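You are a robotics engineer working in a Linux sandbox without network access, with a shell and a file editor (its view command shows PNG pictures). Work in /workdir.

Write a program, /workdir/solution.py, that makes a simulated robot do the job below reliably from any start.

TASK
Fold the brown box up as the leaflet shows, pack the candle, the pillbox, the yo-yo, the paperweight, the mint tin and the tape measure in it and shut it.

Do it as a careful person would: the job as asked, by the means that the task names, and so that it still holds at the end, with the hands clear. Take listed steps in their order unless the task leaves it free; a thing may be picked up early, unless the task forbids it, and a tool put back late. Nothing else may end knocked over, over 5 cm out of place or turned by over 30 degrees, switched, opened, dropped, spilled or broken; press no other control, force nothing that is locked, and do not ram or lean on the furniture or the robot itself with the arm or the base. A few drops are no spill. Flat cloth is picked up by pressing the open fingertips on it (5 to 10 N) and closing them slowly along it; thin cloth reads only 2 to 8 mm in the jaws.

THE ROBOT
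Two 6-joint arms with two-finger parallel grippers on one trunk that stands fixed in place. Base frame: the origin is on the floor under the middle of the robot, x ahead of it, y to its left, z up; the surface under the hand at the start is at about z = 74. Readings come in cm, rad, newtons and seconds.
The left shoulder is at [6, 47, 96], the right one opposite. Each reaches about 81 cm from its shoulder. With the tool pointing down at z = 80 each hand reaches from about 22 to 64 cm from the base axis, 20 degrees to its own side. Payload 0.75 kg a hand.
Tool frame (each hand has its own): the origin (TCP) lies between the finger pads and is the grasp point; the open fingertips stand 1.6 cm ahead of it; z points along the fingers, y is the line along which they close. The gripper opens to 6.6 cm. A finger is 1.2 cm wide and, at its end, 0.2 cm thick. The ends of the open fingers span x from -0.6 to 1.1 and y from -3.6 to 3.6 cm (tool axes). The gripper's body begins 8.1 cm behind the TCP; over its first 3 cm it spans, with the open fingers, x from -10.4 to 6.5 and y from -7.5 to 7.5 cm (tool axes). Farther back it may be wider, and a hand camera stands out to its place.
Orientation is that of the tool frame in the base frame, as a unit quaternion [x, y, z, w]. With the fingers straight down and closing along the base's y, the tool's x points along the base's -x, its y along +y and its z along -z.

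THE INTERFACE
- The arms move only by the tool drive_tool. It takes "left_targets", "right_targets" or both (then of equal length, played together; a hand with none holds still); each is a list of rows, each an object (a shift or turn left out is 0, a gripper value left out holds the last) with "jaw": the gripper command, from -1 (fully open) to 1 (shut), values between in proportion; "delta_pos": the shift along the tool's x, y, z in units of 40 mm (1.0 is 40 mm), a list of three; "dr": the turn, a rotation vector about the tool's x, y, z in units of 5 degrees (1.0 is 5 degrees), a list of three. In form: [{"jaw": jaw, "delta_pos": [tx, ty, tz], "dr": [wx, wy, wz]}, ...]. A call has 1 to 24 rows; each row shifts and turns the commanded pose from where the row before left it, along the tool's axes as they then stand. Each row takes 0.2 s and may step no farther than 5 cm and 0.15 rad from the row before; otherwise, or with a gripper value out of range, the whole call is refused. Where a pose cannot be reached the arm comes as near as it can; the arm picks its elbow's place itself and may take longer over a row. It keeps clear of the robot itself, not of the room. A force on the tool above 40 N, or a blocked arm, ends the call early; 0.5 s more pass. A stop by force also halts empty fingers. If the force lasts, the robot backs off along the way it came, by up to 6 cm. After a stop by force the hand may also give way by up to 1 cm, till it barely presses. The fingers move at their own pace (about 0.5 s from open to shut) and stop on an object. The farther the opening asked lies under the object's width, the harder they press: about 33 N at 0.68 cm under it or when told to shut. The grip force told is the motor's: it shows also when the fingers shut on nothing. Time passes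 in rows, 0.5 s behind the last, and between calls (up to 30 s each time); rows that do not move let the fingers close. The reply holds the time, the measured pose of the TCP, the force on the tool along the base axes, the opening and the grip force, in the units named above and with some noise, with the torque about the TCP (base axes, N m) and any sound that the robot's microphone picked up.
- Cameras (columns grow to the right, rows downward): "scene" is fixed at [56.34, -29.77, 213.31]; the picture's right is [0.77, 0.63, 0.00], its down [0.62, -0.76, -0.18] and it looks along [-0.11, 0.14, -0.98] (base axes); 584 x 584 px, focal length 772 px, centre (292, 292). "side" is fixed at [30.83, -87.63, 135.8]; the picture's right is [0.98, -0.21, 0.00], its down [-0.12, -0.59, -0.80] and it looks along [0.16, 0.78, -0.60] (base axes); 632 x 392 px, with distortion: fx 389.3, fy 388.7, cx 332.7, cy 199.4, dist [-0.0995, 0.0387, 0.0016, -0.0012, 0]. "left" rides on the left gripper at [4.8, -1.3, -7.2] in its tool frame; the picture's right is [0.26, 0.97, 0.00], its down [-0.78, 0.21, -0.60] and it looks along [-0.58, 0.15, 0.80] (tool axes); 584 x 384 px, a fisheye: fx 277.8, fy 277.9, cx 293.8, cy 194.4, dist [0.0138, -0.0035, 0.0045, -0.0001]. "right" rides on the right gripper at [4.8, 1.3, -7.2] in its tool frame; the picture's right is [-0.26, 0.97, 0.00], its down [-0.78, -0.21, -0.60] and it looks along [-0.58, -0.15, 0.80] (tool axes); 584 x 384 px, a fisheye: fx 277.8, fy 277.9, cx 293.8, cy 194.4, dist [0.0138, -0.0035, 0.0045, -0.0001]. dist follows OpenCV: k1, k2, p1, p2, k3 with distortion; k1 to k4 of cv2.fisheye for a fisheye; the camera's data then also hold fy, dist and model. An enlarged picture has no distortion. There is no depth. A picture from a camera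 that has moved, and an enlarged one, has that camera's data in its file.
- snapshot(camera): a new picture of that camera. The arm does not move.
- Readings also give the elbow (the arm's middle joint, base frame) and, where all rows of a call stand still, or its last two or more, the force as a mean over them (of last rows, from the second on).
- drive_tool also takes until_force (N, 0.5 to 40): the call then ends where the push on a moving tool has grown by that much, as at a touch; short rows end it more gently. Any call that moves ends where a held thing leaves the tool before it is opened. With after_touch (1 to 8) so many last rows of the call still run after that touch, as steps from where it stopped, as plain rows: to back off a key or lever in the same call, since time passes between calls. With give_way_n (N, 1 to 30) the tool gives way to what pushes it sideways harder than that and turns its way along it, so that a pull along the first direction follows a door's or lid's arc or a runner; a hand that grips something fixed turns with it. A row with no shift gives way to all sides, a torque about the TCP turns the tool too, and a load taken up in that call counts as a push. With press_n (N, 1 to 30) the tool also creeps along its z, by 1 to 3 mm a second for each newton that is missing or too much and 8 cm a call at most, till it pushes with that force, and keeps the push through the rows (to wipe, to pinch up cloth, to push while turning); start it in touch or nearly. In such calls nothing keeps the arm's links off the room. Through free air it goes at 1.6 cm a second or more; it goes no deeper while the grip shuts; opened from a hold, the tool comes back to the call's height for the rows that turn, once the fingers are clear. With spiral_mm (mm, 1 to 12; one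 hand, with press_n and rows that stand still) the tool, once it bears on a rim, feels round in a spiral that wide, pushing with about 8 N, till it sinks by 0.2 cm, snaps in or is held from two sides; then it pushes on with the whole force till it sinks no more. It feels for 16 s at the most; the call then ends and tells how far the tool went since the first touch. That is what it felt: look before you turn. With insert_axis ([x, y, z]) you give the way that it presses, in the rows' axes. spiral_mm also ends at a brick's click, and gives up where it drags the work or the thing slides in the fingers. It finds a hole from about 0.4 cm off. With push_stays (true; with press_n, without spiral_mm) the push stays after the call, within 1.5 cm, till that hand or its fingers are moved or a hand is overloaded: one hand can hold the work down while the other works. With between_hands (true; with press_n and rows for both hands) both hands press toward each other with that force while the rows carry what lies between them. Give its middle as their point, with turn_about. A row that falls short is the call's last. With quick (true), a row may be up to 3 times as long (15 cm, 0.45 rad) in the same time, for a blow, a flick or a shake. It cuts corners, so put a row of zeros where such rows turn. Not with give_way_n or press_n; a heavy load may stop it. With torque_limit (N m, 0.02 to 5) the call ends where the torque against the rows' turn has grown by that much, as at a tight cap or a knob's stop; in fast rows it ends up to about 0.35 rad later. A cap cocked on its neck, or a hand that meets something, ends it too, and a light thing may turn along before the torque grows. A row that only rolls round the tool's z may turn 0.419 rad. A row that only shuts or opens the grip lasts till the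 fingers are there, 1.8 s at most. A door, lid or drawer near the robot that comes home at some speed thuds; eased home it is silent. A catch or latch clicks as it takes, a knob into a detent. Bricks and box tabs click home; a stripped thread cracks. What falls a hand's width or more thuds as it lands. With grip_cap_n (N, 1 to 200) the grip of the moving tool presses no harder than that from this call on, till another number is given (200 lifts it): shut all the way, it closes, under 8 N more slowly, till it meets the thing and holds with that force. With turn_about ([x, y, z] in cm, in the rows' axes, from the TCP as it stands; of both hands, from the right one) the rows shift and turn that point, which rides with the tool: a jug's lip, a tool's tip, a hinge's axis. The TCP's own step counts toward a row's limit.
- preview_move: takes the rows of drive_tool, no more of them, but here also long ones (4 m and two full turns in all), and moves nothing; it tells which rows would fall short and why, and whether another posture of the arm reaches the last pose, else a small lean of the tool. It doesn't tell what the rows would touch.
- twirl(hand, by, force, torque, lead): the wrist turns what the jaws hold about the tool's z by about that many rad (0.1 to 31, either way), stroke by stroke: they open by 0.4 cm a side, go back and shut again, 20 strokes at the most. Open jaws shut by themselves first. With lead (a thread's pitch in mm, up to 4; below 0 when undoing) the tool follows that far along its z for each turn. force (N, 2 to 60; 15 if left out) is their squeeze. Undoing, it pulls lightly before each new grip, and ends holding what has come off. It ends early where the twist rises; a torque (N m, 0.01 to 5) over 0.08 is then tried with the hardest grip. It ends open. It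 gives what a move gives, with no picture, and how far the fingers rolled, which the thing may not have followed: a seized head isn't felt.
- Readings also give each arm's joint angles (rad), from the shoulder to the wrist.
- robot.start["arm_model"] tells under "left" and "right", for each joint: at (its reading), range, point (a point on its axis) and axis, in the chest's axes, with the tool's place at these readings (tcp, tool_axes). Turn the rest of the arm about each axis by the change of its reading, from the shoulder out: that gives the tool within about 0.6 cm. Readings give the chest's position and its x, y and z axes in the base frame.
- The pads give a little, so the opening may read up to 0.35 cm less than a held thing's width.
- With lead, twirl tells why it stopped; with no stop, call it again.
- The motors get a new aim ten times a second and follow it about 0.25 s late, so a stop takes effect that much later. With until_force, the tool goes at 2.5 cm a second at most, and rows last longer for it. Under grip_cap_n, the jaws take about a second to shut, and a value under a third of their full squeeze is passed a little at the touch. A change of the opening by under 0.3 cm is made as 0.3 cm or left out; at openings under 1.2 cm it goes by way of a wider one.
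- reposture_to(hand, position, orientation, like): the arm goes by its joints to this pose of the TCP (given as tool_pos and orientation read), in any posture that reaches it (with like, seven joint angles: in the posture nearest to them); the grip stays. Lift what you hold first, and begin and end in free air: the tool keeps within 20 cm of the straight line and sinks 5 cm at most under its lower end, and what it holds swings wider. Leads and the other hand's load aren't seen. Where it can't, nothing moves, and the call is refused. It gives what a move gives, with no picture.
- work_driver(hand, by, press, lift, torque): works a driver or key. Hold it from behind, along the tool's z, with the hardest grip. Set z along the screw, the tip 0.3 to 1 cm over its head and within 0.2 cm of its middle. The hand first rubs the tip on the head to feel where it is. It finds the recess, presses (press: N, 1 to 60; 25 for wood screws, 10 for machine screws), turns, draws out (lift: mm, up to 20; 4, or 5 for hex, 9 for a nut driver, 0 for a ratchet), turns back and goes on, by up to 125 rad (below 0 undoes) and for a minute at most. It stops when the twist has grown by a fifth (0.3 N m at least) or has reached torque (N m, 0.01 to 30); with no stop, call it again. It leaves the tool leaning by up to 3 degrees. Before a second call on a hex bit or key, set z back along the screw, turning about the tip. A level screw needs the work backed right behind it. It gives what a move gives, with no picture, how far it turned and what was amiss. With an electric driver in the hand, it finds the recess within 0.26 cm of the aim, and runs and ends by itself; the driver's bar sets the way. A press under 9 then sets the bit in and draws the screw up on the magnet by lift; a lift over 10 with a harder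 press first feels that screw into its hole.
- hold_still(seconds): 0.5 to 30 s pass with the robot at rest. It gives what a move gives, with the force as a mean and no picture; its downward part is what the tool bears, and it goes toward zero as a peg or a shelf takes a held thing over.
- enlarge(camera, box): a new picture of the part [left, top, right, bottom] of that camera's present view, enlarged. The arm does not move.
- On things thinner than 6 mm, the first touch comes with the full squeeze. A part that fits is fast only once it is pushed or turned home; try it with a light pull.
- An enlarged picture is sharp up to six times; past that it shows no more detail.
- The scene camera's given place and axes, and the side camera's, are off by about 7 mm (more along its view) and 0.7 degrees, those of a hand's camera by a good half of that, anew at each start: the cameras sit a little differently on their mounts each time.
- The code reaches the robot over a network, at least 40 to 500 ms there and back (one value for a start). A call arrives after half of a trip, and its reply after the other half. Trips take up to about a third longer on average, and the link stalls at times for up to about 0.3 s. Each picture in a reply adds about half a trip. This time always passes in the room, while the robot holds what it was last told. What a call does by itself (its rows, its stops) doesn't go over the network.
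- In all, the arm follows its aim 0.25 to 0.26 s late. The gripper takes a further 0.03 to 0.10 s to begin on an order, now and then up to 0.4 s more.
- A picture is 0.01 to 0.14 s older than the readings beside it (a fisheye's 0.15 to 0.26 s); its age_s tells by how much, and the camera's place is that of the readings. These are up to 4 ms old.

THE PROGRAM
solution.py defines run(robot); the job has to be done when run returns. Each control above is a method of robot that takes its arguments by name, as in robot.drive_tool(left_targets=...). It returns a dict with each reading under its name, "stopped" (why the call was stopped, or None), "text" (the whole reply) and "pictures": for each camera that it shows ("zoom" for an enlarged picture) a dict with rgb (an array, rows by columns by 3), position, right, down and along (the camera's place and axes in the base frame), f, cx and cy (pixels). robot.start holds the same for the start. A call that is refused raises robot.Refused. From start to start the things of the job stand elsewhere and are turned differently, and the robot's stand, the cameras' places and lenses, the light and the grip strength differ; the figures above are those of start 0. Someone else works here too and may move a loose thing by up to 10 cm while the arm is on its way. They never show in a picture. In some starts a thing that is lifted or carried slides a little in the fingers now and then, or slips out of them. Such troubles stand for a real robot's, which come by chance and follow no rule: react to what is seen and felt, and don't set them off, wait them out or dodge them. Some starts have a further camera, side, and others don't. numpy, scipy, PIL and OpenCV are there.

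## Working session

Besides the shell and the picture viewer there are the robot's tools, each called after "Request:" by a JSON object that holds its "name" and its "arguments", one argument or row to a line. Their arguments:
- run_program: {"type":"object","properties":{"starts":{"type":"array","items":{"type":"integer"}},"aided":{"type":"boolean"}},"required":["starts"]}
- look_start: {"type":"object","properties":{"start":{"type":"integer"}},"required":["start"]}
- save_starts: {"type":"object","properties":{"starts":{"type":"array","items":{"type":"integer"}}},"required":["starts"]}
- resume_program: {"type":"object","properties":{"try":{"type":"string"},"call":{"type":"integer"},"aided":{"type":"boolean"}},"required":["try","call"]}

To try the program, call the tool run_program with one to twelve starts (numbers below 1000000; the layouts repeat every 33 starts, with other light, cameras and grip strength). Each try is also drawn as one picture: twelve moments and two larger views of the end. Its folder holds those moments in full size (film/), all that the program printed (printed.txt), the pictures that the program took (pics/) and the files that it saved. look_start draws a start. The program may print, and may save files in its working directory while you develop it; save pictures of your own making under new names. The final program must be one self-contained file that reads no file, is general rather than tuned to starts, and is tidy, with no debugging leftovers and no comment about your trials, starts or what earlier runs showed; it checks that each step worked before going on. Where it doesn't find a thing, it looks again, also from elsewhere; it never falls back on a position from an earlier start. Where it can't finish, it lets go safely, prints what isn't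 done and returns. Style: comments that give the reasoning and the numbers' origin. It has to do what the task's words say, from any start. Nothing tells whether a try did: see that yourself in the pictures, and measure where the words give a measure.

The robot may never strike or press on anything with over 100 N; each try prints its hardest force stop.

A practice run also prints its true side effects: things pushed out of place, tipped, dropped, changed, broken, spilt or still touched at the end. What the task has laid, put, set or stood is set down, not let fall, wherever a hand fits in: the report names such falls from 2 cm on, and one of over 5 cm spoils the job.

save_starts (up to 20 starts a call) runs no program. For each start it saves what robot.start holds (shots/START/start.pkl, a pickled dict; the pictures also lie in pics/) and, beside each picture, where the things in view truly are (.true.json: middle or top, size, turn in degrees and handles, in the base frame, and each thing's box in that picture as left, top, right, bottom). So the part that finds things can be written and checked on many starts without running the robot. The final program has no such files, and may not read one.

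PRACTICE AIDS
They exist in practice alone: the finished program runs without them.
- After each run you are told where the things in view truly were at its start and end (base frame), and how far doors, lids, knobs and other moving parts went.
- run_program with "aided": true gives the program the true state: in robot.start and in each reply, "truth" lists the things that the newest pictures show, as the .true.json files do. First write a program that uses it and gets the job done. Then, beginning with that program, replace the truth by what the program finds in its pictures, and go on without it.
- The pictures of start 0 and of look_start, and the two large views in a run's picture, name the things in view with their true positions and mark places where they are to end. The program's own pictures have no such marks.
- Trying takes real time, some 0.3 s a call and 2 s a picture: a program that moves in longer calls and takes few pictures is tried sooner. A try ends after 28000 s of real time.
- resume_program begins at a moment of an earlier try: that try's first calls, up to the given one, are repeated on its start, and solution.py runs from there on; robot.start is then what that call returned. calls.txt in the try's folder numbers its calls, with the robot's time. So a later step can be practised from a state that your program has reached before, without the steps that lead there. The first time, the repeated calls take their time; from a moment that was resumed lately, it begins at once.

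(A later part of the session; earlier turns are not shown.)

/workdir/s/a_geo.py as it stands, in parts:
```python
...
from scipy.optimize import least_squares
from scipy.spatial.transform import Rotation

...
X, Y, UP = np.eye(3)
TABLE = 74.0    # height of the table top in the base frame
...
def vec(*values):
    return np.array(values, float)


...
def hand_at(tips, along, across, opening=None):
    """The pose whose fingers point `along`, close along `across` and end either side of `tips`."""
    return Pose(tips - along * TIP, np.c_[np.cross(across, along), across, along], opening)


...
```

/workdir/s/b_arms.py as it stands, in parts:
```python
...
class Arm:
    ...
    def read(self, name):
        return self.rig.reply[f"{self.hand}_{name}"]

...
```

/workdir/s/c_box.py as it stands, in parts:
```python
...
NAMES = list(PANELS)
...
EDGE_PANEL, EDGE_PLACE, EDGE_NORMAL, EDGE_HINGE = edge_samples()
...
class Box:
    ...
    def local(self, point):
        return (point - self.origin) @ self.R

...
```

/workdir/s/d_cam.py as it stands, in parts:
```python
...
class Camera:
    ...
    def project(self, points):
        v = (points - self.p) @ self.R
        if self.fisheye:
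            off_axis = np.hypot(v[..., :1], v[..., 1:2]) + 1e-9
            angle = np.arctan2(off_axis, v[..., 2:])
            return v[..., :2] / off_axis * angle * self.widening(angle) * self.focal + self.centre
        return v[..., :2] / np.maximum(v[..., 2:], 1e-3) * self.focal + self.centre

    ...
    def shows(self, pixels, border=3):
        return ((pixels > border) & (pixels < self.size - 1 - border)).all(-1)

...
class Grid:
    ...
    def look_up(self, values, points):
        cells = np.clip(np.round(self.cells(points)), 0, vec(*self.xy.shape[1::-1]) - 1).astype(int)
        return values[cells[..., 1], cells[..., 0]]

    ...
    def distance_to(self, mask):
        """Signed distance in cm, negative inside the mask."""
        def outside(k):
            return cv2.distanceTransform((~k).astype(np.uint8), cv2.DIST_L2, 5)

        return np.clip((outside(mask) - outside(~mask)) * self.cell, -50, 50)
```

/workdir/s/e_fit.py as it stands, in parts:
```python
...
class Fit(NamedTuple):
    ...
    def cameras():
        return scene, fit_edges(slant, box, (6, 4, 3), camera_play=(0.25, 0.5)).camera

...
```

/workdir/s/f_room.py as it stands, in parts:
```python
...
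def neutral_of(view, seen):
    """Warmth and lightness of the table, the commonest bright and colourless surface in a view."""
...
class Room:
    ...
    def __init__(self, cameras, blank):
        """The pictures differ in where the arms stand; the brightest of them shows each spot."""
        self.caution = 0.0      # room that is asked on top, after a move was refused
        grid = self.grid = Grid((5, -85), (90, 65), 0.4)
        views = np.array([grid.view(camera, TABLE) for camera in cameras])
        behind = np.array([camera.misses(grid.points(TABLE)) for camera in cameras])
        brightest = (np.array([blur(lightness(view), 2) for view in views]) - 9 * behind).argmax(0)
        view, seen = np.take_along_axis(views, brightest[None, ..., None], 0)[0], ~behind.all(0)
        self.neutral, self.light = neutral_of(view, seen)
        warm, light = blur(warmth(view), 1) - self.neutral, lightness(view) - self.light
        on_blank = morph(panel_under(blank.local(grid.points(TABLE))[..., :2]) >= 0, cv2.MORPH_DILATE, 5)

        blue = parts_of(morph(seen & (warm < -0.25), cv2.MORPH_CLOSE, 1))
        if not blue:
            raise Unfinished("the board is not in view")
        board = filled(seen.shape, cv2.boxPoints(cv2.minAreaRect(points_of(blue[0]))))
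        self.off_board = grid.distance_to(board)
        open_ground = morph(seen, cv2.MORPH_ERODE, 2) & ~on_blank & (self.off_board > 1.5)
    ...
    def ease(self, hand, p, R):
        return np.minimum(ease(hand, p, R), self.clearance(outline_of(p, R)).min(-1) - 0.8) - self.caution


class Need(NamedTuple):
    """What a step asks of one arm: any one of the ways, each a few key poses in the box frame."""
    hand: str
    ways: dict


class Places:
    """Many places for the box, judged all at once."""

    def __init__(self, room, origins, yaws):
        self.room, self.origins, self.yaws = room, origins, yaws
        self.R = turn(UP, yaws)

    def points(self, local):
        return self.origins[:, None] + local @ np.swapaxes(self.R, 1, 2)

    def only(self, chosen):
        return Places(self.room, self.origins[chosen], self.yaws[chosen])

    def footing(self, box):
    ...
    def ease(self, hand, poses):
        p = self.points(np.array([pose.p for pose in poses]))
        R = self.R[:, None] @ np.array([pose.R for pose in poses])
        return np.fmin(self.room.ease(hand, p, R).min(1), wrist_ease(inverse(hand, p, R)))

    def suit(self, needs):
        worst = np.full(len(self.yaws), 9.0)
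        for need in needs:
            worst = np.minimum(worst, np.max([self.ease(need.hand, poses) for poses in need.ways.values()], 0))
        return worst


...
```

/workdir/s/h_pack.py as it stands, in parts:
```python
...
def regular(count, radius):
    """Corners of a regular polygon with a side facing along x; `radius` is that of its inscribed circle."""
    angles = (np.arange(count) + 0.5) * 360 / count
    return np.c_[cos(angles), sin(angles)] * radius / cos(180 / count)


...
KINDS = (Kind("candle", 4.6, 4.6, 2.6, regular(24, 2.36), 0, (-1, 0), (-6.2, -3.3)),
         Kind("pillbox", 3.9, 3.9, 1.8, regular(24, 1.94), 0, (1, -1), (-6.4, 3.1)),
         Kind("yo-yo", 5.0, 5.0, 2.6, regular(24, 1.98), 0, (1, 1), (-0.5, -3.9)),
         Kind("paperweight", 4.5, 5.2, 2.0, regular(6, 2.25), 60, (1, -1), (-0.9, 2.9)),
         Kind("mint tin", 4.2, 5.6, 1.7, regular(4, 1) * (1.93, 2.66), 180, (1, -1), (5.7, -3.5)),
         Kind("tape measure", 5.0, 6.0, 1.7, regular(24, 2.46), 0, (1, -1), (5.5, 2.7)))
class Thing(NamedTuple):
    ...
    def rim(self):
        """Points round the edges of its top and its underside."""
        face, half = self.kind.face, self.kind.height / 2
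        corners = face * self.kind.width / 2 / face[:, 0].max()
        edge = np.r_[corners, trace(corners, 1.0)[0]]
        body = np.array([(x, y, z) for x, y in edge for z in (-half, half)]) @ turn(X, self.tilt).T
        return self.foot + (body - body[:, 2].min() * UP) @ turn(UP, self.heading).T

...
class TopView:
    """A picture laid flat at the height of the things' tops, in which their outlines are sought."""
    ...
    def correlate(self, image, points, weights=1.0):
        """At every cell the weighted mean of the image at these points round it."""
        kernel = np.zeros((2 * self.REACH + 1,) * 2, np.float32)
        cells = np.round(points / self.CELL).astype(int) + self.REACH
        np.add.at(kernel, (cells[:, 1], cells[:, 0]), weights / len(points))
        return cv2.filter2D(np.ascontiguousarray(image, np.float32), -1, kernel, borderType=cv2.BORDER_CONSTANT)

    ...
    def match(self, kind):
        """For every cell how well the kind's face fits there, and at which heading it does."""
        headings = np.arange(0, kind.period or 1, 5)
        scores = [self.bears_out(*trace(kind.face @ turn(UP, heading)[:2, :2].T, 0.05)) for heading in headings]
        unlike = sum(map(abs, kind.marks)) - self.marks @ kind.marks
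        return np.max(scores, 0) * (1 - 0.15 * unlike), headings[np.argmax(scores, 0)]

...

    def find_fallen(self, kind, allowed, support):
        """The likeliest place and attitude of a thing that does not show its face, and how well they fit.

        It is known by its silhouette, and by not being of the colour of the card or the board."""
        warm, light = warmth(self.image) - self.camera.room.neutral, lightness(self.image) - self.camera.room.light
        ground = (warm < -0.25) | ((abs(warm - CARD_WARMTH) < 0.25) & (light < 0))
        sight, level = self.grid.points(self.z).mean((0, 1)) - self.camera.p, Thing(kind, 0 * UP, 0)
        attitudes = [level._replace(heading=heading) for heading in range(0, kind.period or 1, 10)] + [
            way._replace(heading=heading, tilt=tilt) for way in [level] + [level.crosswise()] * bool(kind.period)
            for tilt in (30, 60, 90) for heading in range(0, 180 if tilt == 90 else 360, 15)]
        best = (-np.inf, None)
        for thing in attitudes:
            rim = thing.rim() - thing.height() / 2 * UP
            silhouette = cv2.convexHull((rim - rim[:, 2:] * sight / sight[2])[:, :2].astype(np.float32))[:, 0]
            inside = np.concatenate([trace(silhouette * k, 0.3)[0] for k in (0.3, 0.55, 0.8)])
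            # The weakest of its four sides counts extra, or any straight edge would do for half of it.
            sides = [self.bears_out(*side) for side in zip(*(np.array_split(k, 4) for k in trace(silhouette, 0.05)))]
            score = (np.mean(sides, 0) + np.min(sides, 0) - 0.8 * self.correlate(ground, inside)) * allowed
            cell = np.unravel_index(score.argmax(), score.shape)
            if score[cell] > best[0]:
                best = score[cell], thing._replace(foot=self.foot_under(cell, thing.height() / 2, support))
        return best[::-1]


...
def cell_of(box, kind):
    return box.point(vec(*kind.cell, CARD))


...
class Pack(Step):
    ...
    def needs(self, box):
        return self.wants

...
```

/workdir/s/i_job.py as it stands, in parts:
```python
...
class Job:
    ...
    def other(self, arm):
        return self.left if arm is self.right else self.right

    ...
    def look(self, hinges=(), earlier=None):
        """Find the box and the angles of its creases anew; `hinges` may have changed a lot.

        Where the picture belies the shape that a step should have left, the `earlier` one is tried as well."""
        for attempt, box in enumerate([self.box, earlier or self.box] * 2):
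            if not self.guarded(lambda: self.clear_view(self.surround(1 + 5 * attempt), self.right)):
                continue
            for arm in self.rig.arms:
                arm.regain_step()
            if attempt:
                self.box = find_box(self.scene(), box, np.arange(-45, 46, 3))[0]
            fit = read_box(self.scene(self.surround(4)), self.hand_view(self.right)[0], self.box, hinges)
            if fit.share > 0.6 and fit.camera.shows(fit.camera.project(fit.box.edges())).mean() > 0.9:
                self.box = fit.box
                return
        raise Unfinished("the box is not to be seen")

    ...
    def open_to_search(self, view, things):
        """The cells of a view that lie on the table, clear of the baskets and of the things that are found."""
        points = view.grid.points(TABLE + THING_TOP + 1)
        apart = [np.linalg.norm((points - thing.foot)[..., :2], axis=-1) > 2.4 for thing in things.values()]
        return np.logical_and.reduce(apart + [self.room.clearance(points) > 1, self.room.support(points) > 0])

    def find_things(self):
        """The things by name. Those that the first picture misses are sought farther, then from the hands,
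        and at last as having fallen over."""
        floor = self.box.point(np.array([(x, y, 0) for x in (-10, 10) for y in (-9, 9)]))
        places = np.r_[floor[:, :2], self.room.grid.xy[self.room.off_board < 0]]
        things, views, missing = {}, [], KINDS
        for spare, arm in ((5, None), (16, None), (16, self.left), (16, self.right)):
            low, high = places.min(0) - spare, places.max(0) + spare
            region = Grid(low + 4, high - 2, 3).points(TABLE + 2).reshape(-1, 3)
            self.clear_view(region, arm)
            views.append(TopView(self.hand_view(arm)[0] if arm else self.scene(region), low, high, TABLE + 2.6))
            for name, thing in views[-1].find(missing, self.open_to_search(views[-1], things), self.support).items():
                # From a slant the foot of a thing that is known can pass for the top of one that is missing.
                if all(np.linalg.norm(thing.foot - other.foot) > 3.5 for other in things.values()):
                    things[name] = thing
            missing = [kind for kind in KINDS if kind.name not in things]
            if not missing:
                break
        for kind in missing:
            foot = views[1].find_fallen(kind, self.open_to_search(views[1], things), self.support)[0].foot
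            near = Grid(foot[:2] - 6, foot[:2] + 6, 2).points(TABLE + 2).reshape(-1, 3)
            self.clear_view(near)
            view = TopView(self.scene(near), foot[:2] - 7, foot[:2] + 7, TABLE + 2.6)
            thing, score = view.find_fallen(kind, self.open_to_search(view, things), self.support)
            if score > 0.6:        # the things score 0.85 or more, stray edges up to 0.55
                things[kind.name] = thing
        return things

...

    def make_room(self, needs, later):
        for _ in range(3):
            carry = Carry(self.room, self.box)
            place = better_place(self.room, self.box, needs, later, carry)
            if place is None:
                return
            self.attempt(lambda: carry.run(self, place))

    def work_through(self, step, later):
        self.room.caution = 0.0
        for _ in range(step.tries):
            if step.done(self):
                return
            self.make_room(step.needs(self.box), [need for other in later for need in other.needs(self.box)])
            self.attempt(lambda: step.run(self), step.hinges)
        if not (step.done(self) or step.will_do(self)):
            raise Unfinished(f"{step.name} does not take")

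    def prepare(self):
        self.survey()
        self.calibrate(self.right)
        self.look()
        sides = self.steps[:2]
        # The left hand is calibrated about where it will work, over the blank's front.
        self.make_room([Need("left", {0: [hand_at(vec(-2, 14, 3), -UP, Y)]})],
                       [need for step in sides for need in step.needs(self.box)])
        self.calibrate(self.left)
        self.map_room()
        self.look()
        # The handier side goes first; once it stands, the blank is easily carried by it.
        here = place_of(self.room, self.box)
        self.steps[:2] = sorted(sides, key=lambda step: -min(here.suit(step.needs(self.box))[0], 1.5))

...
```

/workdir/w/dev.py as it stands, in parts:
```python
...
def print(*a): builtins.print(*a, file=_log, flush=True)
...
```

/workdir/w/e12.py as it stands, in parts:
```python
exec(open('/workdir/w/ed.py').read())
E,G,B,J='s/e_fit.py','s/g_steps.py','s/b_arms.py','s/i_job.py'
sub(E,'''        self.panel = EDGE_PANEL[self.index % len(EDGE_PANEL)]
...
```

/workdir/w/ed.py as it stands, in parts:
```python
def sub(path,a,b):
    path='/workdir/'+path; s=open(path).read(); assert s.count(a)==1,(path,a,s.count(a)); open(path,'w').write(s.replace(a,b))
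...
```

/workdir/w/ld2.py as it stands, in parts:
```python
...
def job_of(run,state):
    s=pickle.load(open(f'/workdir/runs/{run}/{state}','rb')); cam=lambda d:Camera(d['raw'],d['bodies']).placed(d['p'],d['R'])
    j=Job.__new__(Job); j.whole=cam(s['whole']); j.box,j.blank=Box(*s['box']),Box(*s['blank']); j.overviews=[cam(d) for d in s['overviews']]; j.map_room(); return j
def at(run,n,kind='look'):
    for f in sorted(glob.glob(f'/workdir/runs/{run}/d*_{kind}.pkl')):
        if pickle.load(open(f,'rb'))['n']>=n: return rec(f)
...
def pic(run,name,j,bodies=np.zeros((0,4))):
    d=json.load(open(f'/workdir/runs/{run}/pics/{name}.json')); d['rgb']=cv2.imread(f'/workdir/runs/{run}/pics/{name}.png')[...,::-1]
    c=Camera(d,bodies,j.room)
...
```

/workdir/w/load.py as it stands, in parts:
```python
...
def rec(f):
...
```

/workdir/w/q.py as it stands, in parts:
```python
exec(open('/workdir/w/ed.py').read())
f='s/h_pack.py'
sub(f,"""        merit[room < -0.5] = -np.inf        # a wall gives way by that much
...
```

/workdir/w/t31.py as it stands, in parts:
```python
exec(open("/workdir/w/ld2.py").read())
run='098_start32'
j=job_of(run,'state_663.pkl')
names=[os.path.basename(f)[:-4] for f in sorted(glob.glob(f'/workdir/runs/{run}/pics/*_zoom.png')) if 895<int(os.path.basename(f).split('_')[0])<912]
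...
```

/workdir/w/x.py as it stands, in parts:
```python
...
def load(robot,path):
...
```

```bash
cd /workdir; cat w/ed.py; cp -r s w/s_bak18a; sed -n 90,191p s/c_box.py; sed -n 330,774p s/g_steps.py
```

```text
def sub(path,a,b):
    path='/workdir/'+path; s=open(path).read(); assert s.count(a)==1,(path,a,s.count(a)); open(path,'w').write(s.replace(a,b))
def cut(path,a,b,new):
    path='/workdir/'+path; s=open(path).read(); assert s.count(a)==1,(a,s.count(a)); i=s.index(a); j=s.index(b,i) if b else len(s); open(path,'w').write(s[:i]+new+s[j:])
                beyond = panel_under(place + 0.08 * normal)
                if beyond < 0 or NAMES[beyond] == panel.parent or PANELS[NAMES[beyond]].parent == NAMES[k]:
                    samples.append((k, (*place, CARD / 2), (*normal, 0), max(k, beyond) * (beyond >= 0)))
    return [np.array(column) for column in zip(*samples)]


EDGE_PANEL, EDGE_PLACE, EDGE_NORMAL, EDGE_HINGE = edge_samples()
# The rolled front wall holds itself, its ears and the sides square.
ROLLED = {"front wall": 90, "wall top": 83, "inner wall": 97, "far side": 90, "near side": 90,
          "far front ear": 90, "near front ear": 90}
# So do the walls hold all that hangs on the lid, once its tuck is in.
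TUCKED = {"back wall": 88, "tuck": 88, "far wing": 90, "near wing": 90, "far back ear": 90, "near back ear": 90}
SHUT = {**TUCKED, "lid": 90}
SPRUNG = {"back wall": 47, "lid": 31, "tuck": 76}       # where they rest if the tuck does not hold


class Box:
    """Where the box stands and how far each crease is folded."""

    def __init__(self, origin, yaw, angles=None):
        self.origin, self.yaw = vec(*origin), float(yaw)
        self.angles = dict(angles or dict.fromkeys(HINGES, 0.0))

    def moved(self, origin, yaw):
        return Box(origin, yaw, self.angles)

    def put(self, pose):
        return self.moved(pose.p, np.degrees(np.arctan2(pose.R[1, 0], pose.R[0, 0])))

    def folded(self, angles):
        return Box(self.origin, self.yaw, {**self.angles, **angles})

    @property
    def R(self):
        return turn(UP, self.yaw)

    def point(self, local):
        return self.origin + local @ self.R.T

    def local(self, point):
        return (point - self.origin) @ self.R

    def world(self, pose):
        return Pose(self.point(pose.p), self.R @ pose.R, pose.opening)

    def own(self, pose):
        return Pose(self.local(pose.p), self.R.T @ pose.R, pose.opening)

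    def holds(self, point):
        return (abs(self.local(point)[:2]) < (HALF_WIDTH, HALF_DEPTH)).all()

    def frames(self):
        """For each panel the rotation and shift that take the flat blank's points to the base frame."""
        frames = {"floor": (self.R, self.origin)}
        for name in HINGES:
            panel = PANELS[name]
            R, t = frames[panel.parent]
            fold = turn(np.cross(panel.out, UP), self.angles[name])
            frames[name] = (R @ fold, t + R @ (panel.hinge - fold @ panel.hinge))
        return [np.array(column) for column in zip(*(frames[name] for name in NAMES))]

    def edges(self):
        R, t = self.frames()
        return np.einsum("nij,nj->ni", R[EDGE_PANEL], EDGE_PLACE) + t[EDGE_PANEL]

    def lines(self):
        """Every edge sample on the inner and then on the outer face, and the edge's direction there."""
        R = self.frames()[0][EDGE_PANEL]
        middle, out, face = self.edges(), np.einsum("nij,nj->ni", R, EDGE_NORMAL), R[..., 2]
        # The inner faces of a folded crease meet short of the hinge.
        short = np.tan(np.radians(np.clip(self.edge_angles(), 0, 120) / 2))
        inner = middle + (face - out * short[:, None]) * CARD / 2
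        return np.r_[inner, middle - face * CARD / 2], np.tile(np.cross(out, face), (2, 1))

    def edge_angles(self):
        return vec(0, *(self.angles[name] for name in HINGES))[EDGE_HINGE]

    def has(self, angles):
        return angles.items() <= self.angles.items()

    def loose_hinges(self):
        """The creases that are bent and free to swing."""
        held = HINGES if self.has(TUCKED) else ROLLED if self.has(ROLLED) else ()
        return [name for name in HINGES if self.angles[name] > 4 and name not in held]

    def cast(self, eye, rays):
        """How far each ray goes till it meets card, and the panel that it meets (-1: none)."""
        depth, met = np.full(rays.shape[:-1], np.inf), np.full(rays.shape[:-1], -1)
        for k, (R, t) in enumerate(zip(*self.frames())):
            start, along = (eye - t) @ R, rays @ R
            for face in (0.0, CARD / 2, CARD):
                reach = (face - start[2]) / (along[..., 2] + 1e-12)
                panel = panel_under(start[:2] + reach[..., None] * along[..., :2])
                hit = (reach > 0) & (reach < depth) & (panel == k)
                depth[hit], met[hit] = reach[hit], k
        return depth, met

    def front_profile(self):
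        """Joints of the front wall's strip as (y, z) from its hinge, and the direction of each piece."""
        slopes = np.cumsum([self.angles[name] for name in ("front wall", "wall top", "inner wall")])
        pieces = np.c_[cos(slopes), sin(slopes)] * vec(WALL, ROLL_TOP, INNER_WALL)[:, None]
        return np.cumsum(pieces, 0), slopes
            arm.line(*(job.world(self.pose(*row, pitch)) for row in rows), step=step)

        self.pin.press(job, glance=True)
        job.hover(arm, self.pose(end + 1.5, 2.5, -40, pitch), glance=False)
        through((end + 1.5, 2.5, -40), (end, 0.5, -40), step=2.5)
        arm.settle()
        through(*self.stroke(roll), step=0.7)
        through(*self.retreat(roll), step=2.5)


class RollFront(Step):
    """The left hand tips the inner wall over and squeezes the roll shut, then presses its tabs into the slots.

    The right holds a side wall upright: its ear then stops the front wall at 90 degrees, as the roll needs."""
    name, hinges = "rolling the inner wall into its slots", ("front wall",)
    # Inner fingertip from the hinge (y, z) and opening.
    OVER = [(3.5, 6.7, 4), (1.5, 7.3, 4), (-0.5, 7.4, 4)]
    DOWN = [(-2, 7.1, 4.3), (-3.1, 6.1, 4.8), (-3.5, 4.8, 5.2), (-3.5, 3.4, 5.2)]
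    IN = [(-3.1, 2.4, 4.4), (-2.9, 2.2, 3.4)]
    # The tabs scrape over the floor, so the squeeze has to act low, yet with the fingertips off the floor.
    LOW = [(-2.5, 1.8, 2.8), (-2.4, 1.1, 2.8), (-2.4, 0.6, 2.8)]
    SQUEEZE = [(-2.4 + 0.2 * k, 0.6, 2.7 - 0.3 * k) for k in range(1, 9)]
    THICK = ROLL_TOP + CARD

    def __init__(self):
        self.holding = Need("right", {0: [self.hold(90), self.hold(90).shifted(5 * UP)]})
        keys = [(7, 6.3, 4), self.OVER[-1], self.DOWN[-1], self.LOW[-1], self.SQUEEZE[-1]]
        self.need = Need("left", {pitch: [self.pose(*k, pitch) for k in keys] for pitch in (0, -6, 6, -12, 12)})
        self.gathering = Need("left", {pitch: poses + [self.gatherer(k, -36, WIDE, pitch) for k in (15, 95)]
                                       for pitch, poses in self.need.ways.items()})
        self.pressing = Need("left", {(k, sign): [hand_at(vec(0, HALF_DEPTH - 0.5, RIM), tipped(-k), sign * X, 5)]
                                      for k in (0, 10) for sign in (-1, 1)})
        self.presses = 0

    @staticmethod
    def hold(angle):
        return hand_at(PANELS["near side"].hinge - 5 * Y + 1.8 * vec(-cos(angle), 0, sin(angle)), -UP, X)

    def pose(self, y, z, opening, pitch, x=-2.0):
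        tip = FRONT_HINGE + vec(x, y, z + 0.5 * abs(sin(pitch)))
        return straddle(tip, Y, 0, max(opening, self.THICK), 1, opening).pitched(pitch, tip)

    @staticmethod
    def gatherer(wall, roll, opening, pitch):
        """The outer fingertip reaches 1 cm under the front wall's top corner, with the wall at this angle."""
        wall, pad = max(wall, 15), max(wall, 90 + roll)
        tip = FRONT_HINGE + (WALL + 0.1) * vec(0, cos(wall), sin(wall)) - vec(2, cos(pad) - 0.3, sin(pad) - 0.1)
        return straddle_outer(tip, Y, roll, opening, 1, opening).pitched(pitch, tip)

    @staticmethod
    def hangs_over(box):
        """Whether the strip has sprung back from an earlier try."""
        return bend_of(box) >= 65

    def done(self, job):
        return job.box.has(ROLLED) and job.rig.clicks >= 2

    def will_do(self, job):
        return job.box.has(ROLLED)

    def needs(self, box):
        if box.has(ROLLED):
            return [self.need]
        return [self.holding, self.gathering if self.hangs_over(box) else self.need]

    def run(self, job):
        arm, pitch, x = job.left, job.way(self.needs(job.box)[-1]), -2.0
        if job.box.has(ROLLED):
            # A tab that stayed out is worked on from right above it.
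            self.presses += 1
            x = 4.0 * (-1) ** self.presses
            job.hover(arm, self.pose(*self.LOW[0], pitch, x))
            arm.line(job.world(self.pose(*self.LOW[0], pitch, x)))
        else:
            job.rig.clicks = 0
            self.roll(job, pitch)
        if self.squeeze(job, pitch, x) and job.rig.clicks < 2:
            self.seat(job, x * (self.presses > 0))

    def through(self, job, rows, pitch, push, x=-2.0):
        job.left.push = job.box.R @ vec(*push)
        job.left.line(*(job.world(self.pose(*row, pitch, x)) for row in rows), step=0.6)

    def roll(self, job, pitch):
        holder, arm = job.right, job.left
        side = self.hold(job.box.angles["near side"]).opened(3.5)
        job.hover(holder, side)
        holder.line(job.world(side))
        holder.settle(0.15, 2)
        holder.grip(0)
        holder.line(job.world(self.hold(90)), step=1)
        holder.settle(0.15, 2)
        holder.push = -4 * UP
        holder.stay()
        if self.hangs_over(job.box):
            self.gather(job, pitch)
        else:
            y, z = job.box.front_profile()[0][2]
            start = self.pose(y + 1.6, z - 1.2, 4, pitch)
            job.hover(arm, start, rise=4, glance=False)
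            arm.line(job.world(start))
            arm.settle(0.2, 2)
            self.through(job, self.OVER, pitch, (0, -1.5, 0))
            self.fold_down(job, self.DOWN[:2], pitch, (0, -1, -3))
            self.fold_down(job, self.DOWN[2:], pitch)
        # The jaws may start late. They get a move of their own, since a fingertip that goes low with them
        # still open passes the inner wall's edge, which then sticks on the pad.
        self.fold_down(job, self.IN, pitch)
        self.fold_down(job, self.LOW[:1], pitch)
        holder.unload()
        holder.grip(4)

    def gather(self, job, pitch):
        """Swing up a strip that hangs over the box with the outer finger, and roll the inner one onto it."""
        start = min(job.box.angles["front wall"], 60) - 12
        poses = [self.gatherer(k, -36, WIDE, pitch) for k in np.linspace(start, 95, 8)]
        job.hover(job.left, poses[0].shifted(1.5 * Y), glance=False)
        job.left.line(job.world(poses[0].shifted(1.5 * Y)))
        job.left.settle(0.2, 2)
        job.left.push = job.box.R @ vec(0, -3, 0)
        job.left.line(*map(job.world, poses), step=0.6)
        job.left.line(*(job.world(self.gatherer(95, roll, opening, pitch))
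                        for roll, opening in ((-36, 4.4), (-20, 3.8), (0, 3.6))), step=0.6)

    def fold_down(self, job, rows, pitch, push=(0, 0, -3)):
        self.through(job, rows, pitch, push)
        if job.left.pose().p[2] > job.left.goal.p[2] + 1.1:
            self.leave(job, pitch)
            raise Snag("the inner wall does not go down")

    def squeeze(self, job, pitch, x):
        """Returns whether the roll closed."""
        arm = job.left
        self.through(job, self.LOW, pitch, (0, 0, -3), x)
        for force in (8, 14):
            if arm.pose().p[2] > arm.goal.p[2] + 0.4:
                self.through(job, self.LOW[-1:], pitch, (0, 0, -force), x)
        self.through(job, self.SQUEEZE, pitch, (0, 0, 0), x)
        upright, closed = arm.goal, False
        for _ in range(5):
            # Rocking the hand lifts the inner wall off the floor a little, which frees the tabs.
            arm.line(upright.turned(turn(job.box.R @ X, -12), upright.tips), upright, step=0.8)
            closed = 2 * CARD < arm.grip(0) < self.THICK + 0.03
            if closed:
                # The squeeze has drawn the box to the hand.
                drawn = job.box.local(arm.pose().tips)[1] - (HALF_DEPTH - ROLL_TOP / 2)
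                job.box = job.box.folded(ROLLED).moved(job.box.point(drawn * Y), job.box.yaw)
                break
        self.leave(job, pitch, x)
        return closed

    def leave(self, job, pitch, x=-2.0):
        """Open wide enough for the whole strip, which would wedge between the pads if it sprang back."""
        if not job.right.is_up():       # the holding hand goes first; the opened hands would meet
            job.right.unload()
            job.right.grip(4)
            job.right.line(*(job.right.goal.shifted(job.box.R @ k) for k in (vec(0, -1, 5), vec(0, -6, 9))))
        height = max(job.box.local(job.left.pose().tips)[2], 1.0)
        job.left.push = np.zeros(3)
        job.left.line(*(eased(job.left.hand, job.world(self.pose(y, z, opening, pitch, x)), spare=-0.25)
                        for y, z, opening in ((-2.6, height, 4), (-5, height + 0.5, WIDE), (-4, 9, WIDE))), step=1.2)

    def seat(self, job, x):
        """Press on the roll with the fingertips' broad side across it."""
        arm, on_top = job.left, self.pressing.ways[job.way(self.pressing)][0].shifted(x * X)
        on_top = on_top.shifted(-0.28 * on_top.R[:, 0])     # the middle of a fingertip lies off the tool's axis
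        job.hover(arm, on_top, rise=3, glance=False)
        arm.line(job.world(on_top.shifted(1.2 * UP)))
        arm.settle(0.12, 2)
        arm.line(job.world(on_top), step=0.5)
        for force in (18, 24, 30):
            arm.bear(force)
            if job.rig.clicks >= 2:
                break


class BackEars(Step):
    """Squeeze the back ears flat against the sides so that they rest square; half-way in they jam the back wall."""
    name, hinges = "squaring the back ears", ("far back ear", "near back ear")

    def __init__(self):
        self.pin = Pin("left", vec(0, 3, CARD), (-15, -22, -5), 3)
        self.need = Need("right", {0: [self.pose(end, 2.6, y, 4.5) for end in ENDS for y in (-12, -6.4)]})

    @staticmethod
    def pose(end, inside, y, width):
        """The inner fingertip stands `inside` the side wall's crease."""
        return hand_at(vec(ENDS[end] * (HALF_WIDTH - inside + width / 2), y, 1.8), tipped(20), X, width)

    @staticmethod
    def open_ends(box, wanted):
        return [end for end in ENDS if box.angles[f"{end} back ear"] < wanted]

    def done(self, job):
        return not self.open_ends(job.box, 82)

    def will_do(self, job):
        return not self.open_ends(job.box, 72)

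    def needs(self, box):
        return [self.pin.need, self.need]

    def run(self, job):
        arm, squeeze = job.right, blend([(2.6, -7, 4.5), (0.2, -6.4, 0.4)], 6)
        self.pin.press(job, glance=True)
        for end in self.open_ends(job.box, 82):
            job.hover(arm, self.pose(end, 2.6, -12, 4.5), glance=False)
            arm.line(job.world(self.pose(end, 2.6, -12, 4.5)))
            arm.settle(0.15, 2)
            arm.line(job.world(self.pose(end, *squeeze[0])), step=1)
            arm.cap = 15
            arm.follow(job.world(self.pose(end, *row)) for row in squeeze[1:])
            arm.grip(0, cap=15)
            arm.follow([job.world(self.pose(end, *row)) for row in squeeze[::-1]]
                       + arm.straight(job.world(self.pose(end, 2.6, -10.5, 4.5)), step=0.6,
                                      start=job.world(self.pose(end, *squeeze[0]))))
            arm.cap = 200


BACK_HINGE = PANELS["back wall"].hinge


def on_lid(back, lid, along, out=0.0):
    """The point `along` from the lid's hinge and `out` from its outer face, at these angles of back wall and lid."""
    way, outward = vec(0, -cos(back + lid), sin(back + lid)), vec(0, -sin(back + lid), -cos(back + lid))
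    return BACK_HINGE + BACK_WALL * vec(0, -cos(back), sin(back)) + along * way + (out + CARD / 2) * outward


def on_wing(end, back, lid=0.0, bent=0.0):
    """The hand on a lid wing that is `bent` inward. It pitches less than the lid, as the wing slides in the pads."""
    root, grip, ahead = (on_lid(back, lid, along, out) + PANELS[f"{end} wing"].hinge * X
                         for along, out in ((9, -CARD / 2), (9, -1.7), (10, -CARD / 2)))
    return hand_at(grip, tipped(25 - 0.65 * (back + lid)), X).turned(turn(ahead - root, ENDS[end] * bent), root)


def take_wing(job, grip, cap):
    arm, before = job.right, grip.shifted(-4 * grip.R[:, 2]).opened(3)
    job.hover(arm, before, rise=3, glance=False)
    arm.line(job.world(before), job.world(grip))
    arm.settle(0.15, 2)
    arm.grip(0, cap)


def leave_wing(arm):
    arm.grip(3)
    arm.line(arm.goal.shifted(-7 * arm.goal.R[:, 2]))


class RaiseBack(Step):
    """Swing back wall and lid upright by a wing while the left hand pins the floor; they rest at 30 degrees."""
    name, hinges = "raising the back wall", ("back wall",)

    def __init__(self):
        self.pin = Pin("left", vec(0, 3, CARD), (-15, -22, -5), 3)
        self.need = Need("right", {end: [on_wing(end, k) for k in (0, 45, 93)] + [on_wing(end, 42, bent=15)]
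                                   for end in ENDS})

    def done(self, job):
        return job.box.angles["back wall"] >= 22

    def needs(self, box):
        return [self.pin.need, self.need]

    def run(self, job):
        end, start = job.way(self.need), job.box.angles["back wall"]
        self.pin.press(job, glance=True)
        take_wing(job, on_wing(end, start), 10)
        swing = [on_wing(end, k) for k in np.r_[np.linspace(start, 93, 22), np.linspace(93, 42, 12)]]
        # The pads have set the wing square; bent inward before it is let go, it rests as far in as before.
        job.right.follow(map(job.world, swing + [on_wing(end, 42, bent=k) for k in (5, 10, 15)]))
        leave_wing(job.right)
        job.box = job.box.folded({"back wall": 29})


class Shut(Step):
    """The right hand pushes the lid over while the left pins the box. Then the right backs the box, and the left
    takes the lid's front corner between its fingertips and steers the tuck in.

    The tuck has to be steered because it is left sprung: its push on the front wall is all that holds the lid."""
    name, hinges = "shutting the lid", ("back wall",)
    tries = 7
    # Back wall, lid, where the front fingertip pushes, the hand's tilt and opening. In the last row the rear
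    # fingertip has come to lie against the back wall.
    SWING = np.array([(25, 0, 15, 55, 1), (60, 4, 13.5, 55, 1), (88, 10, 11, 50, 2), (89, 35, 7, 45, 4.5),
                      (89, 55, 5, 42, 5.9), (89, 66, 5, 38.5, 5.95)])
    BACK, TUCK = 89, 110        # the tuck's edge clears the front wall by 1 cm at this angle

    def __init__(self):
        self.pin = Pin("left", vec(0, HALF_DEPTH - 0.3, RIM + 0.3), (-45,), 3)
        self.pushing = Need("right", {sign: [self.behind(self.SWING[0], sign)]
                                      + [self.pusher(*row, sign) for row in self.SWING[1:]] for sign in (1, -1)})
        self.steering = Need("left", {way: [self.presser(66, -5, 6, way, 2), self.presser(72, -5, 6, way),
                                            self.nest(72, 45, way), self.nest(81, self.TUCK, way),
                                            self.presser(92, -12, 5, way)]
                                      for way in ((1, 0), (-1, 0), (1, -4), (-1, -4))})
        self.jammed = False

    @staticmethod
    def pusher(back, lid, along, tilt, opening, sign, off=0.0):
        return straddle(on_lid(back, lid, along, off), -Y, -tilt, opening, sign, opening)

    def behind(self, row, sign):
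        return self.pusher(*row, sign, 1.5).shifted(-6 * Y)

    def presser(self, lid, roll, opening, way, off=0.0):
        """A way is the hand's sign and its place along the lid's front edge."""
        return straddle(on_lid(self.BACK, lid, LID - 2, off) + way[1] * X, Y, roll, opening, way[0], opening)

    def nest(self, lid, tuck, way):
        """One fingertip on the lid and the other on the tuck, 2.3 cm from its crease."""
        u, n = 2.3 * vec(cos(tuck), -sin(tuck)) + CARD / 2 * vec(sin(tuck), cos(tuck) - 1)
        _, y, z = on_lid(self.BACK, lid, LID + u, n) - on_lid(self.BACK, lid, LID - 2)
        return self.presser(lid, np.degrees(np.arctan2(z, y)), np.hypot(y, z), way)

    @staticmethod
    def slope(box):
        return box.angles["back wall"] + box.angles["lid"]

    def done(self, job):
        return self.slope(job.box) >= 175

    def will_do(self, job):
        return self.slope(job.box) >= 171

    def wing_bend(self, box):
        """Poses that bend a wing in again if a jam has pushed it out."""
        end = min(ENDS, key=lambda end: box.angles[f"{end} wing"])
        pushed_out = self.jammed and box.angles[f"{end} wing"] < 86
        return [on_wing(end, box.angles["back wall"], box.angles["lid"], k) for k in (0, 6, 12, 18)] * pushed_out

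    def needs(self, box):
        bend = self.wing_bend(box)
        return [self.pin.need, Need("right", {0: bend})] if bend else [self.pin.need, self.pushing, self.steering]

    def run(self, job):
        bend, self.jammed = self.wing_bend(job.box), False
        if bend:
            self.pin.press(job, glance=True)
            take_wing(job, bend[0], 20)
            job.right.follow(map(job.world, bend))
            leave_wing(job.right)
            return
        if self.slope(job.box) > 162:       # the tuck is in, but not right down
            way = job.way(self.steering)
            job.hover(job.left, self.presser(81, -12, 5.5, way), rise=3)
            self.press_home(job, way)
        else:
            self.swing_over(job, job.right, job.way(self.pushing))
        job.box = job.box.folded(SHUT)
        job.rig.call("hold_still", seconds=20)      # a lid that is not held springs open in this time

    def swing_over(self, job, arm, sign):
        back, lid = job.box.angles["back wall"], job.box.angles["lid"]
        if lid > 15:
            # A creased lid would bend before the back wall rose and jam its wings on the ears, so the
            # fingertips push at the corner first, and then spread over back wall and lid.
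            keys = [(back, lid, 0.6, 55, 1.2), (self.BACK, lid, 0.6, 55, 1.2), (self.BACK, 35, 5, 60, 6),
                    self.SWING[-1]]
        else:
            start = [np.interp(back + lid, self.SWING[:, :2].sum(1), column) for column in self.SWING.T[2:]]
            keys = [(back, lid, *start)] + [(b, max(k, lid), *rest) for b, k, *rest in self.SWING
                                            if b + k > back + lid]
        swing = [job.world(self.pusher(*row, sign)) for a, b in zip(keys, keys[1:])
                 for row in blend([a, b], int(abs(np.subtract(b, a)) @ (0.2, 0.2, 0, 0, 1)) + 2)[1:]]
        self.pin.press(job, glance=True)
        job.hover(arm, self.behind(keys[0], sign), rise=4, glance=False)
        behind = job.world(self.behind(keys[0], sign))
        arm.line(behind, job.world(self.pusher(*keys[0], sign, 1)))
        try:
            self.jammed = True
            arm.follow(swing)
            if (arm.goal.p - arm.pose().p) @ arm.goal.R[:, 2] > 0.8:       # friction alone leaves half of that
                raise Snag("the lid has jammed")
            arm.settle(0.1, 2)
            self.jammed = False
            self.steer(job, job.left, job.way(self.steering))
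        except Snag:
            # Let go of, the lid would spring against the hand and shove the box, so it is eased open again.
            job.left.back_off()
            reached = np.argmin([np.linalg.norm(pose.p - arm.pose().p) for pose in swing])
            arm.follow(swing[reached::-1])
            arm.line(behind)
            job.box = job.box.folded(SPRUNG)
            raise
        arm.line(arm.goal.shifted(-4 * arm.goal.R[:, 2]))

    def steer(self, job, arm, way):
        arm.unload()
        arm.line(arm.goal.shifted(job.box.R @ vec(0, 7, 5)))
        clear = self.presser(66, -5, 6, way, 2)
        arm.travel(job.world(clear.shifted(vec(0, 6, 1))), 10)
        arm.line(job.world(clear))
        arm.settle(0.15, 2)
        arm.line(job.world(self.presser(72, -5, 6, way)), step=0.6)
        start = np.clip(job.box.angles["tuck"] - 12, 30, 70)
        arm.line(job.world(self.nest(72, start, way)), step=0.6)
        arm.follow(job.world(self.nest(72, tuck, way)) for tuck in np.linspace(start, self.TUCK, 12))
        arm.settle(0.1, 2)
        # The outer finger comes to lie on the front wall at about 82 degrees; the lid goes on down as it lets go.
        arm.follow(job.world(self.nest(lid, self.TUCK, way)) for lid in (*range(73, 84), 83))
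        arm.line(job.world(self.presser(86, -12, 3, way)), job.world(self.presser(86, -12, 5.5, way)), step=0.6)
        self.press_home(job, way)

    def press_home(self, job, way):
        job.left.line(job.world(self.presser(92, -12, 5.5, way)), step=0.4)
        job.rig.call("hold_still", seconds=10)      # the creases settle in this time
        job.left.line(job.world(self.presser(91, -12, 5.5, way, 3)), step=0.6)


class Carry:
    """Take the box to another place: by a side wall that stands, or by pressing on the floor and sliding it."""

    def __init__(self, room, box):
        ways = {}
        for end, s in ENDS.items():
            angle = box.angles[f"{end} side"]
            grip = PANELS[f"{end} side"].hinge + 2.5 * vec(s * cos(angle), 0, sin(angle))
            ways.update({("grip", end, k): [hand_at(grip, -UP, k * X, 3)] for k in (-1, 1) if angle > 62})
        self.turns = bool(ways)     # a pressed blank drags on the table too much for the fingertips to turn it
        spots = () if ways else (0,) if max(box.angles[f"{end} side"] for end in ENDS) > 20 else (-5, -11, 2)
        ways.update({("press", y, k): [hand_at(vec(0, y, CARD), -UP, turn(UP, k) @ Y, 2.4)]
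                     for y in spots for k in (0, 90, -90)})
        here = {way: place_of(room, box).ease("right", poses)[0] for way, poses in ways.items()}
        self.need = Need("right", {way: ways[way] for way in ways if here[way] >= min(max(here.values()), 0)})

    def run(self, job, place):
        arm, ways = job.right, self.need.ways
        both = Places(job.room, np.array([job.box.origin, place.origin]), vec(job.box.yaw, place.yaw))
        way = max(ways, key=lambda k: min(both.ease("right", ways[k]).min(), 0.5))
        pose = ways[way][0]
        job.hover(arm, pose)
        arm.line(job.world(pose), step=1.5)
        goal = place.world(pose.opened(None))
        if self.turns:
            arm.grip(0)
            # The pads set the wall's angle. It is left leaning out a little, or a lid wing could land on its rim.
            root, outward = PANELS[f"{way[1]} side"].hinge, turn(Y, 4 * ENDS[way[1]])
            goal = place.world(pose.opened(None).shifted(X * (root - pose.tips)).turned(outward, root))
        else:
            arm.bear(19)
        job.box = place
        arm.line(goal, step=1)
        arm.settle(0.2)
        arm.unload()
        arm.grip(pose.opening)
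```

```bash
cd /workdir; python3 - <<'E'
exec(open('/workdir/w/ed.py').read())
sub('s/f_room.py','''        self.neutral, self.light = neutral_of(view, seen)
        warm, light''','''        self.in_view = -grid.distance_to(cameras[0].shows(cameras[0].project(grid.points(TABLE))))
        self.neutral, self.light = neutral_of(view, seen)
        warm, light''')
sub('s/f_room.py','''    hand: str
    ways: dict

''','''    hand: str
    ways: dict

    def room_at(self, places):
        return np.max([places.ease(self.hand, poses) for poses in self.ways.values()], 0)


class InView(NamedTuple):
    """What a step asks of the scene camera: to see most of these points of the box frame."""
    points: np.ndarray

    def room_at(self, places):
        """A lack counts for little, since a good view is not worth a cramped arm."""
        inside = places.room.grid.look_up(places.room.in_view, places.points(self.points))
        return np.maximum(np.median(inside, 1) - 1.5, -0.4)

''')
sub('s/f_room.py','''        worst = np.full(len(self.yaws), 9.0)
        for need in needs:
            worst = np.minimum(worst, np.max([self.ease(need.hand, poses) for poses in need.ways.values()], 0))
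        return worst
''','''        return np.min([np.full(len(self.yaws), 9.0)] + [need.room_at(self) for need in needs], 0)
''')
sub('s/i_job.py','''            if fit.share > 0.6 and fit.camera.shows(fit.camera.project(fit.box.edges())).mean() > 0.9:
''','''            # The lid may reach out of the camera's view, but the enlargement must not have cut off more than that.
            framed, in_view = (k.shows(k.project(fit.box.edges())).mean() for k in (fit.camera, self.whole))
            if fit.share > 0.6 and framed > 0.9 * max(in_view, 0.5):
''')
sub('s/i_job.py','''    def make_room(self, needs, later):''','''    def needs_of(self, steps):
        edges = self.box.local(self.box.edges())
        return [need for step in steps for need in step.needs(self.box)] + [
            InView(edges[EDGE_PANEL == NAMES.index(hinge)]) for step in steps for hinge in step.hinges]

    def make_room(self, needs, later):''')
sub('s/i_job.py','''self.make_room(step.needs(self.box), [need for other in later for need in other.needs(self.box)])''','''self.make_room(self.needs_of([step]), self.needs_of(later))''')
sub('s/i_job.py','''        self.make_room([Need("left", {0: [hand_at(vec(-2, 14, 3), -UP, Y)]})],
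                       [need for step in sides for need in step.needs(self.box)])''','''        self.make_room([Need("left", {0: [hand_at(vec(-2, 14, 3), -UP, Y)]})], self.needs_of(sides))''')
sub('s/h_pack.py','''    def find_fallen(self, kind, allowed, support):
        """The likeliest place and attitude of a thing that does not show its face, and how well they fit.

        It is known by its silhouette, and by not being of the colour of the card or the board."""
''','''    def find_fallen(self, kind, allowed, support, props):
        """The likeliest place and attitude of a thing that does not show its face, and how well they fit.

        It is known by its silhouette, and by not being of the colour of the card or the board. It can stand
        aslant only within its own reach of one of the points `props`."""
        propped = cKDTree(props[:, :2]).query(self.grid.xy)[0] < 3.5
''')
sub('s/h_pack.py','''            score = (np.mean(sides, 0) + np.min(sides, 0) - 0.8 * self.correlate(ground, inside)) * allowed
''','''            score = np.mean(sides, 0) + np.min(sides, 0) - 0.8 * self.correlate(ground, inside)
            score *= allowed & (propped | (thing.tilt % 90 == 0))
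''')
sub('s/i_job.py','''            foot = views[1].find_fallen(kind, self.open_to_search(views[1], things), self.support)[0].foot
''','''            props = np.concatenate([self.box.edges()] + [thing.rim() for thing in things.values()])
            foot = views[1].find_fallen(kind, self.open_to_search(views[1], things), self.support, props)[0].foot
''')
sub('s/i_job.py','''view.find_fallen(kind, self.open_to_search(view, things), self.support)
            if score''','''view.find_fallen(kind, self.open_to_search(view, things), self.support, props)
            if score''')
E
head -32 s/a_geo.py
sed -i 's/^from scipy.spatial.transform import/from scipy.spatial import cKDTree\nfrom scipy.spatial.transform import/' s/a_geo.py
python3 - <<'E'
exec(open("/workdir/w/ld2.py").read())
run='098_start32'
j=job_of(run,'state_663.pkl'); j.box=at(run,880,'things')['b']
for nm in ['941_zoom','948_zoom']:
    c=pic(run,nm,j); v=TopView(c,vec(25,-3),vec(39,11),TABLE+2.6); k=KINDS[4]
    for sc in (1,.97,.94,.91,.88):
        s,h=v.match(k._replace(face=k.face*sc)); print(sc,s.max().round(2),end='; ')
    for a,b in ((1.93,2.66),(1.85,2.55),(1.8,2.5),(1.8,2.55),(1.75,2.45)):
        s,h=v.match(k._replace(face=regular(4,1)*(a,b))); print(a,b,s.max().round(2),end='; ')
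    t,s=v.find_fallen(k,np.ones(v.image.shape[:2],bool),j.support,j.box.edges()); print(t[1:],s)
    t,s=v.find_fallen(k,np.ones(v.image.shape[:2],bool),j.support,np.array([[32,4,0.]])); print(t[1:],s)
E
```

```text
"""Fold a roll-end mailer box from its flat blank, pack six things in it and shut it.

Lengths are in cm, forces in N, angles in degrees unless they are joint angles or named as radians.

The job follows the leaflet: side walls, ears, front wall, inner wall into its slots, lid wings and tuck,
back wall; then the things go in and the lid is shut. Every step runs in a loop of look, check, act, so a
step that did not take, or a thing that was moved, is simply met again from what the pictures show.

Two facts shape all the folding. The creases are stiffer than the blank is heavy, so a flap only folds
while something holds the card beside its crease. And a crease springs back to about 0.55 of the angle it
was bent to, less 5 degrees, so a flap that has to stand upright is first bent nearly double.
"""
import contextlib
import copy
import re
from typing import NamedTuple, Optional

import cv2
import numpy as np
from scipy.optimize import least_squares
from scipy.spatial.transform import Rotation

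# ------------------------------------------------------------------------------------------------ geometry

X, Y, UP = np.eye(3)
TABLE = 74.0    # height of the table top in the base frame
TIP = 1.75      # from the TCP to where the fingertips bear on a surface
WIDE = 6.6      # the gripper's full opening


def vec(*values):
    return np.array(values, float)
1 0.52; 0.97 0.65; 0.94 0.7; 0.91 0.61; 0.88 0.45; 1.93 2.66 0.52; 1.85 2.55 0.68; 1.8 2.5 0.7; 1.8 2.55 0.68; 1.75 2.45 0.63; (array([31.77,  4.07, 74.  ]), 170, 0.0) 0.9058968
(array([32.13,  3.73, 74.  ]), 345, 30) 0.9505084
1 0.56; 0.97 0.64; 0.94 0.72; 0.91 0.64; 0.88 0.47; 1.93 2.66 0.56; 1.85 2.55 0.69; 1.8 2.5 0.72; 1.8 2.55 0.69; 1.75 2.45 0.66; (array([32.16,  4.07, 74.  ]), 170, 0.0) 1.0117891
(array([32.13,  3.73, 74.  ]), 345, 30) 1.2430634
```

```bash
cd /workdir; python3 - <<'E'
exec(open("/workdir/w/ld2.py").read())
rows=[]
for run in sorted(glob.glob('/workdir/runs/09[08]_start*')):
    run=os.path.basename(run); fs=sorted(glob.glob(f'/workdir/runs/{run}/d*_things.pkl'))
    if not fs or run.endswith('t32'): continue
    hs=[pickle.load(open(f,'rb')) for f in sorted(glob.glob(f'/workdir/runs/{run}/d*_hand.pkl'))]; hs=[h for h in hs if h['thing'][0]=='mint tin']
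    spots=[(h['n'],h['thing'][1]) for h in hs]; last=rec(fs[-1]); spots.append((1e9,cell_of(last['b'],KINDS[4])))
    ds=[(pickle.load(open(f,'rb'))['n'],f) for f in fs]
    for n,foot in spots:
        d=rec([f for m,f in ds if m<n][-1]); v=TopView(d['c'],foot[:2]-7,foot[:2]+7,TABLE+2.6); k=KINDS[4]
        near=np.linalg.norm(v.grid.xy-foot[:2],axis=-1)<1.5
        ms=[v.match(k._replace(face=k.face*sc))[0] for sc in (1,.97,.94)]
        rows.append([(m*near).max() for m in ms]+[(m*(np.linalg.norm(v.grid.xy-foot[:2],axis=-1)>3.2)).max() for m in ms])
rows=np.array(rows); print(len(rows)); print(np.percentile(rows,[0,5,25,50,95,100],axis=0)); print(np.percentile(rows[:,[0,2]].max(1),[0,5,25,50]))
E
```

```text
91
[[0.   0.   0.   0.   0.   0.  ]
 [0.51 0.63 0.62 0.22 0.22 0.24]
 [0.56 0.66 0.66 0.28 0.28 0.29]
 [0.63 0.72 0.69 0.3  0.3  0.31]
 [0.79 0.8  0.76 0.43 0.45 0.46]
 [0.81 0.84 0.83 0.46 0.48 0.49]]
[0.   0.66 0.7  0.72]
```

```bash
cd /workdir; python3 - <<'E'
exec(open("/workdir/w/ld2.py").read())
SC=(1.06,1.03,1.015,1,.985,.97,.955,.94,.9,.86,.82)
rows={k.name:[] for k in KINDS}
for run in sorted(glob.glob('/workdir/runs/09[08]_start*')):
    run=os.path.basename(run); fs=sorted(glob.glob(f'/workdir/runs/{run}/d*_things.pkl'))
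    if not fs or run.endswith('t32'): continue
    H=[pickle.load(open(f,'rb')) for f in sorted(glob.glob(f'/workdir/runs/{run}/d*_hand.pkl'))]
    ds=[(pickle.load(open(f,'rb'))['n'],f) for f in fs]
    for k in KINDS:
        spots=[(h['n'],h['thing'][1]) for h in H if h['thing'][0]==k.name]; last=rec(fs[-1]); spots.append((1e9,cell_of(last['b'],k)))
        for n,foot in spots:
            d=rec([f for m,f in ds if m<n][-1]); v=TopView(d['c'],foot[:2]-6,foot[:2]+6,TABLE+2.6)
            near=np.linalg.norm(v.grid.xy-foot[:2],axis=-1)<1.5
            r=[(v.match(k._replace(face=k.face*sc))[0]*near).max() for sc in SC]
            if max(r)>.4: rows[k.name].append(r)
print(SC)
for n,r in rows.items(): print(n,len(r)); print(np.percentile(r,[0,5,50],axis=0))
E
```

```text
(1.06, 1.03, 1.015, 1, 0.985, 0.97, 0.955, 0.94, 0.9, 0.86, 0.82)
candle 77
[[0.37 0.5  0.49 0.57 0.59 0.52 0.51 0.48 0.4  0.32 0.29]
 [0.4  0.5  0.53 0.59 0.67 0.53 0.52 0.49 0.42 0.35 0.3 ]
 [0.49 0.69 0.73 0.75 0.72 0.63 0.56 0.55 0.46 0.39 0.32]]
pillbox 53
[[0.42 0.43 0.48 0.56 0.63 0.69 0.69 0.61 0.45 0.39 0.39]
 [0.45 0.49 0.5  0.59 0.68 0.73 0.72 0.64 0.49 0.41 0.4 ]
 [0.56 0.67 0.73 0.8  0.82 0.81 0.79 0.72 0.54 0.46 0.45]]
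yo-yo 61
[[0.57 0.65 0.72 0.76 0.74 0.63 0.57 0.52 0.41 0.37 0.31]
 [0.58 0.69 0.74 0.77 0.77 0.7  0.64 0.57 0.43 0.38 0.34]
 [0.62 0.76 0.8  0.82 0.82 0.75 0.69 0.62 0.47 0.43 0.37]]
paperweight 59
[[0.38 0.43 0.53 0.55 0.52 0.5  0.47 0.42 0.32 0.3  0.27]
 [0.44 0.47 0.61 0.68 0.7  0.64 0.56 0.48 0.38 0.33 0.3 ]
 [0.56 0.69 0.77 0.79 0.77 0.72 0.65 0.54 0.41 0.36 0.36]]
mint tin 90
[[0.37 0.46 0.45 0.47 0.53 0.59 0.63 0.6  0.43 0.36 0.35]
 [0.49 0.48 0.47 0.52 0.56 0.63 0.66 0.62 0.49 0.38 0.37]
 [0.58 0.57 0.57 0.63 0.69 0.72 0.71 0.69 0.55 0.44 0.42]]
tape measure 64
[[0.54 0.57 0.59 0.61 0.63 0.64 0.65 0.66 0.67 0.65 0.5 ]
 [0.57 0.61 0.63 0.66 0.69 0.67 0.67 0.7  0.69 0.69 0.53]
 [0.65 0.71 0.75 0.78 0.76 0.75 0.75 0.76 0.74 0.77 0.57]]
```

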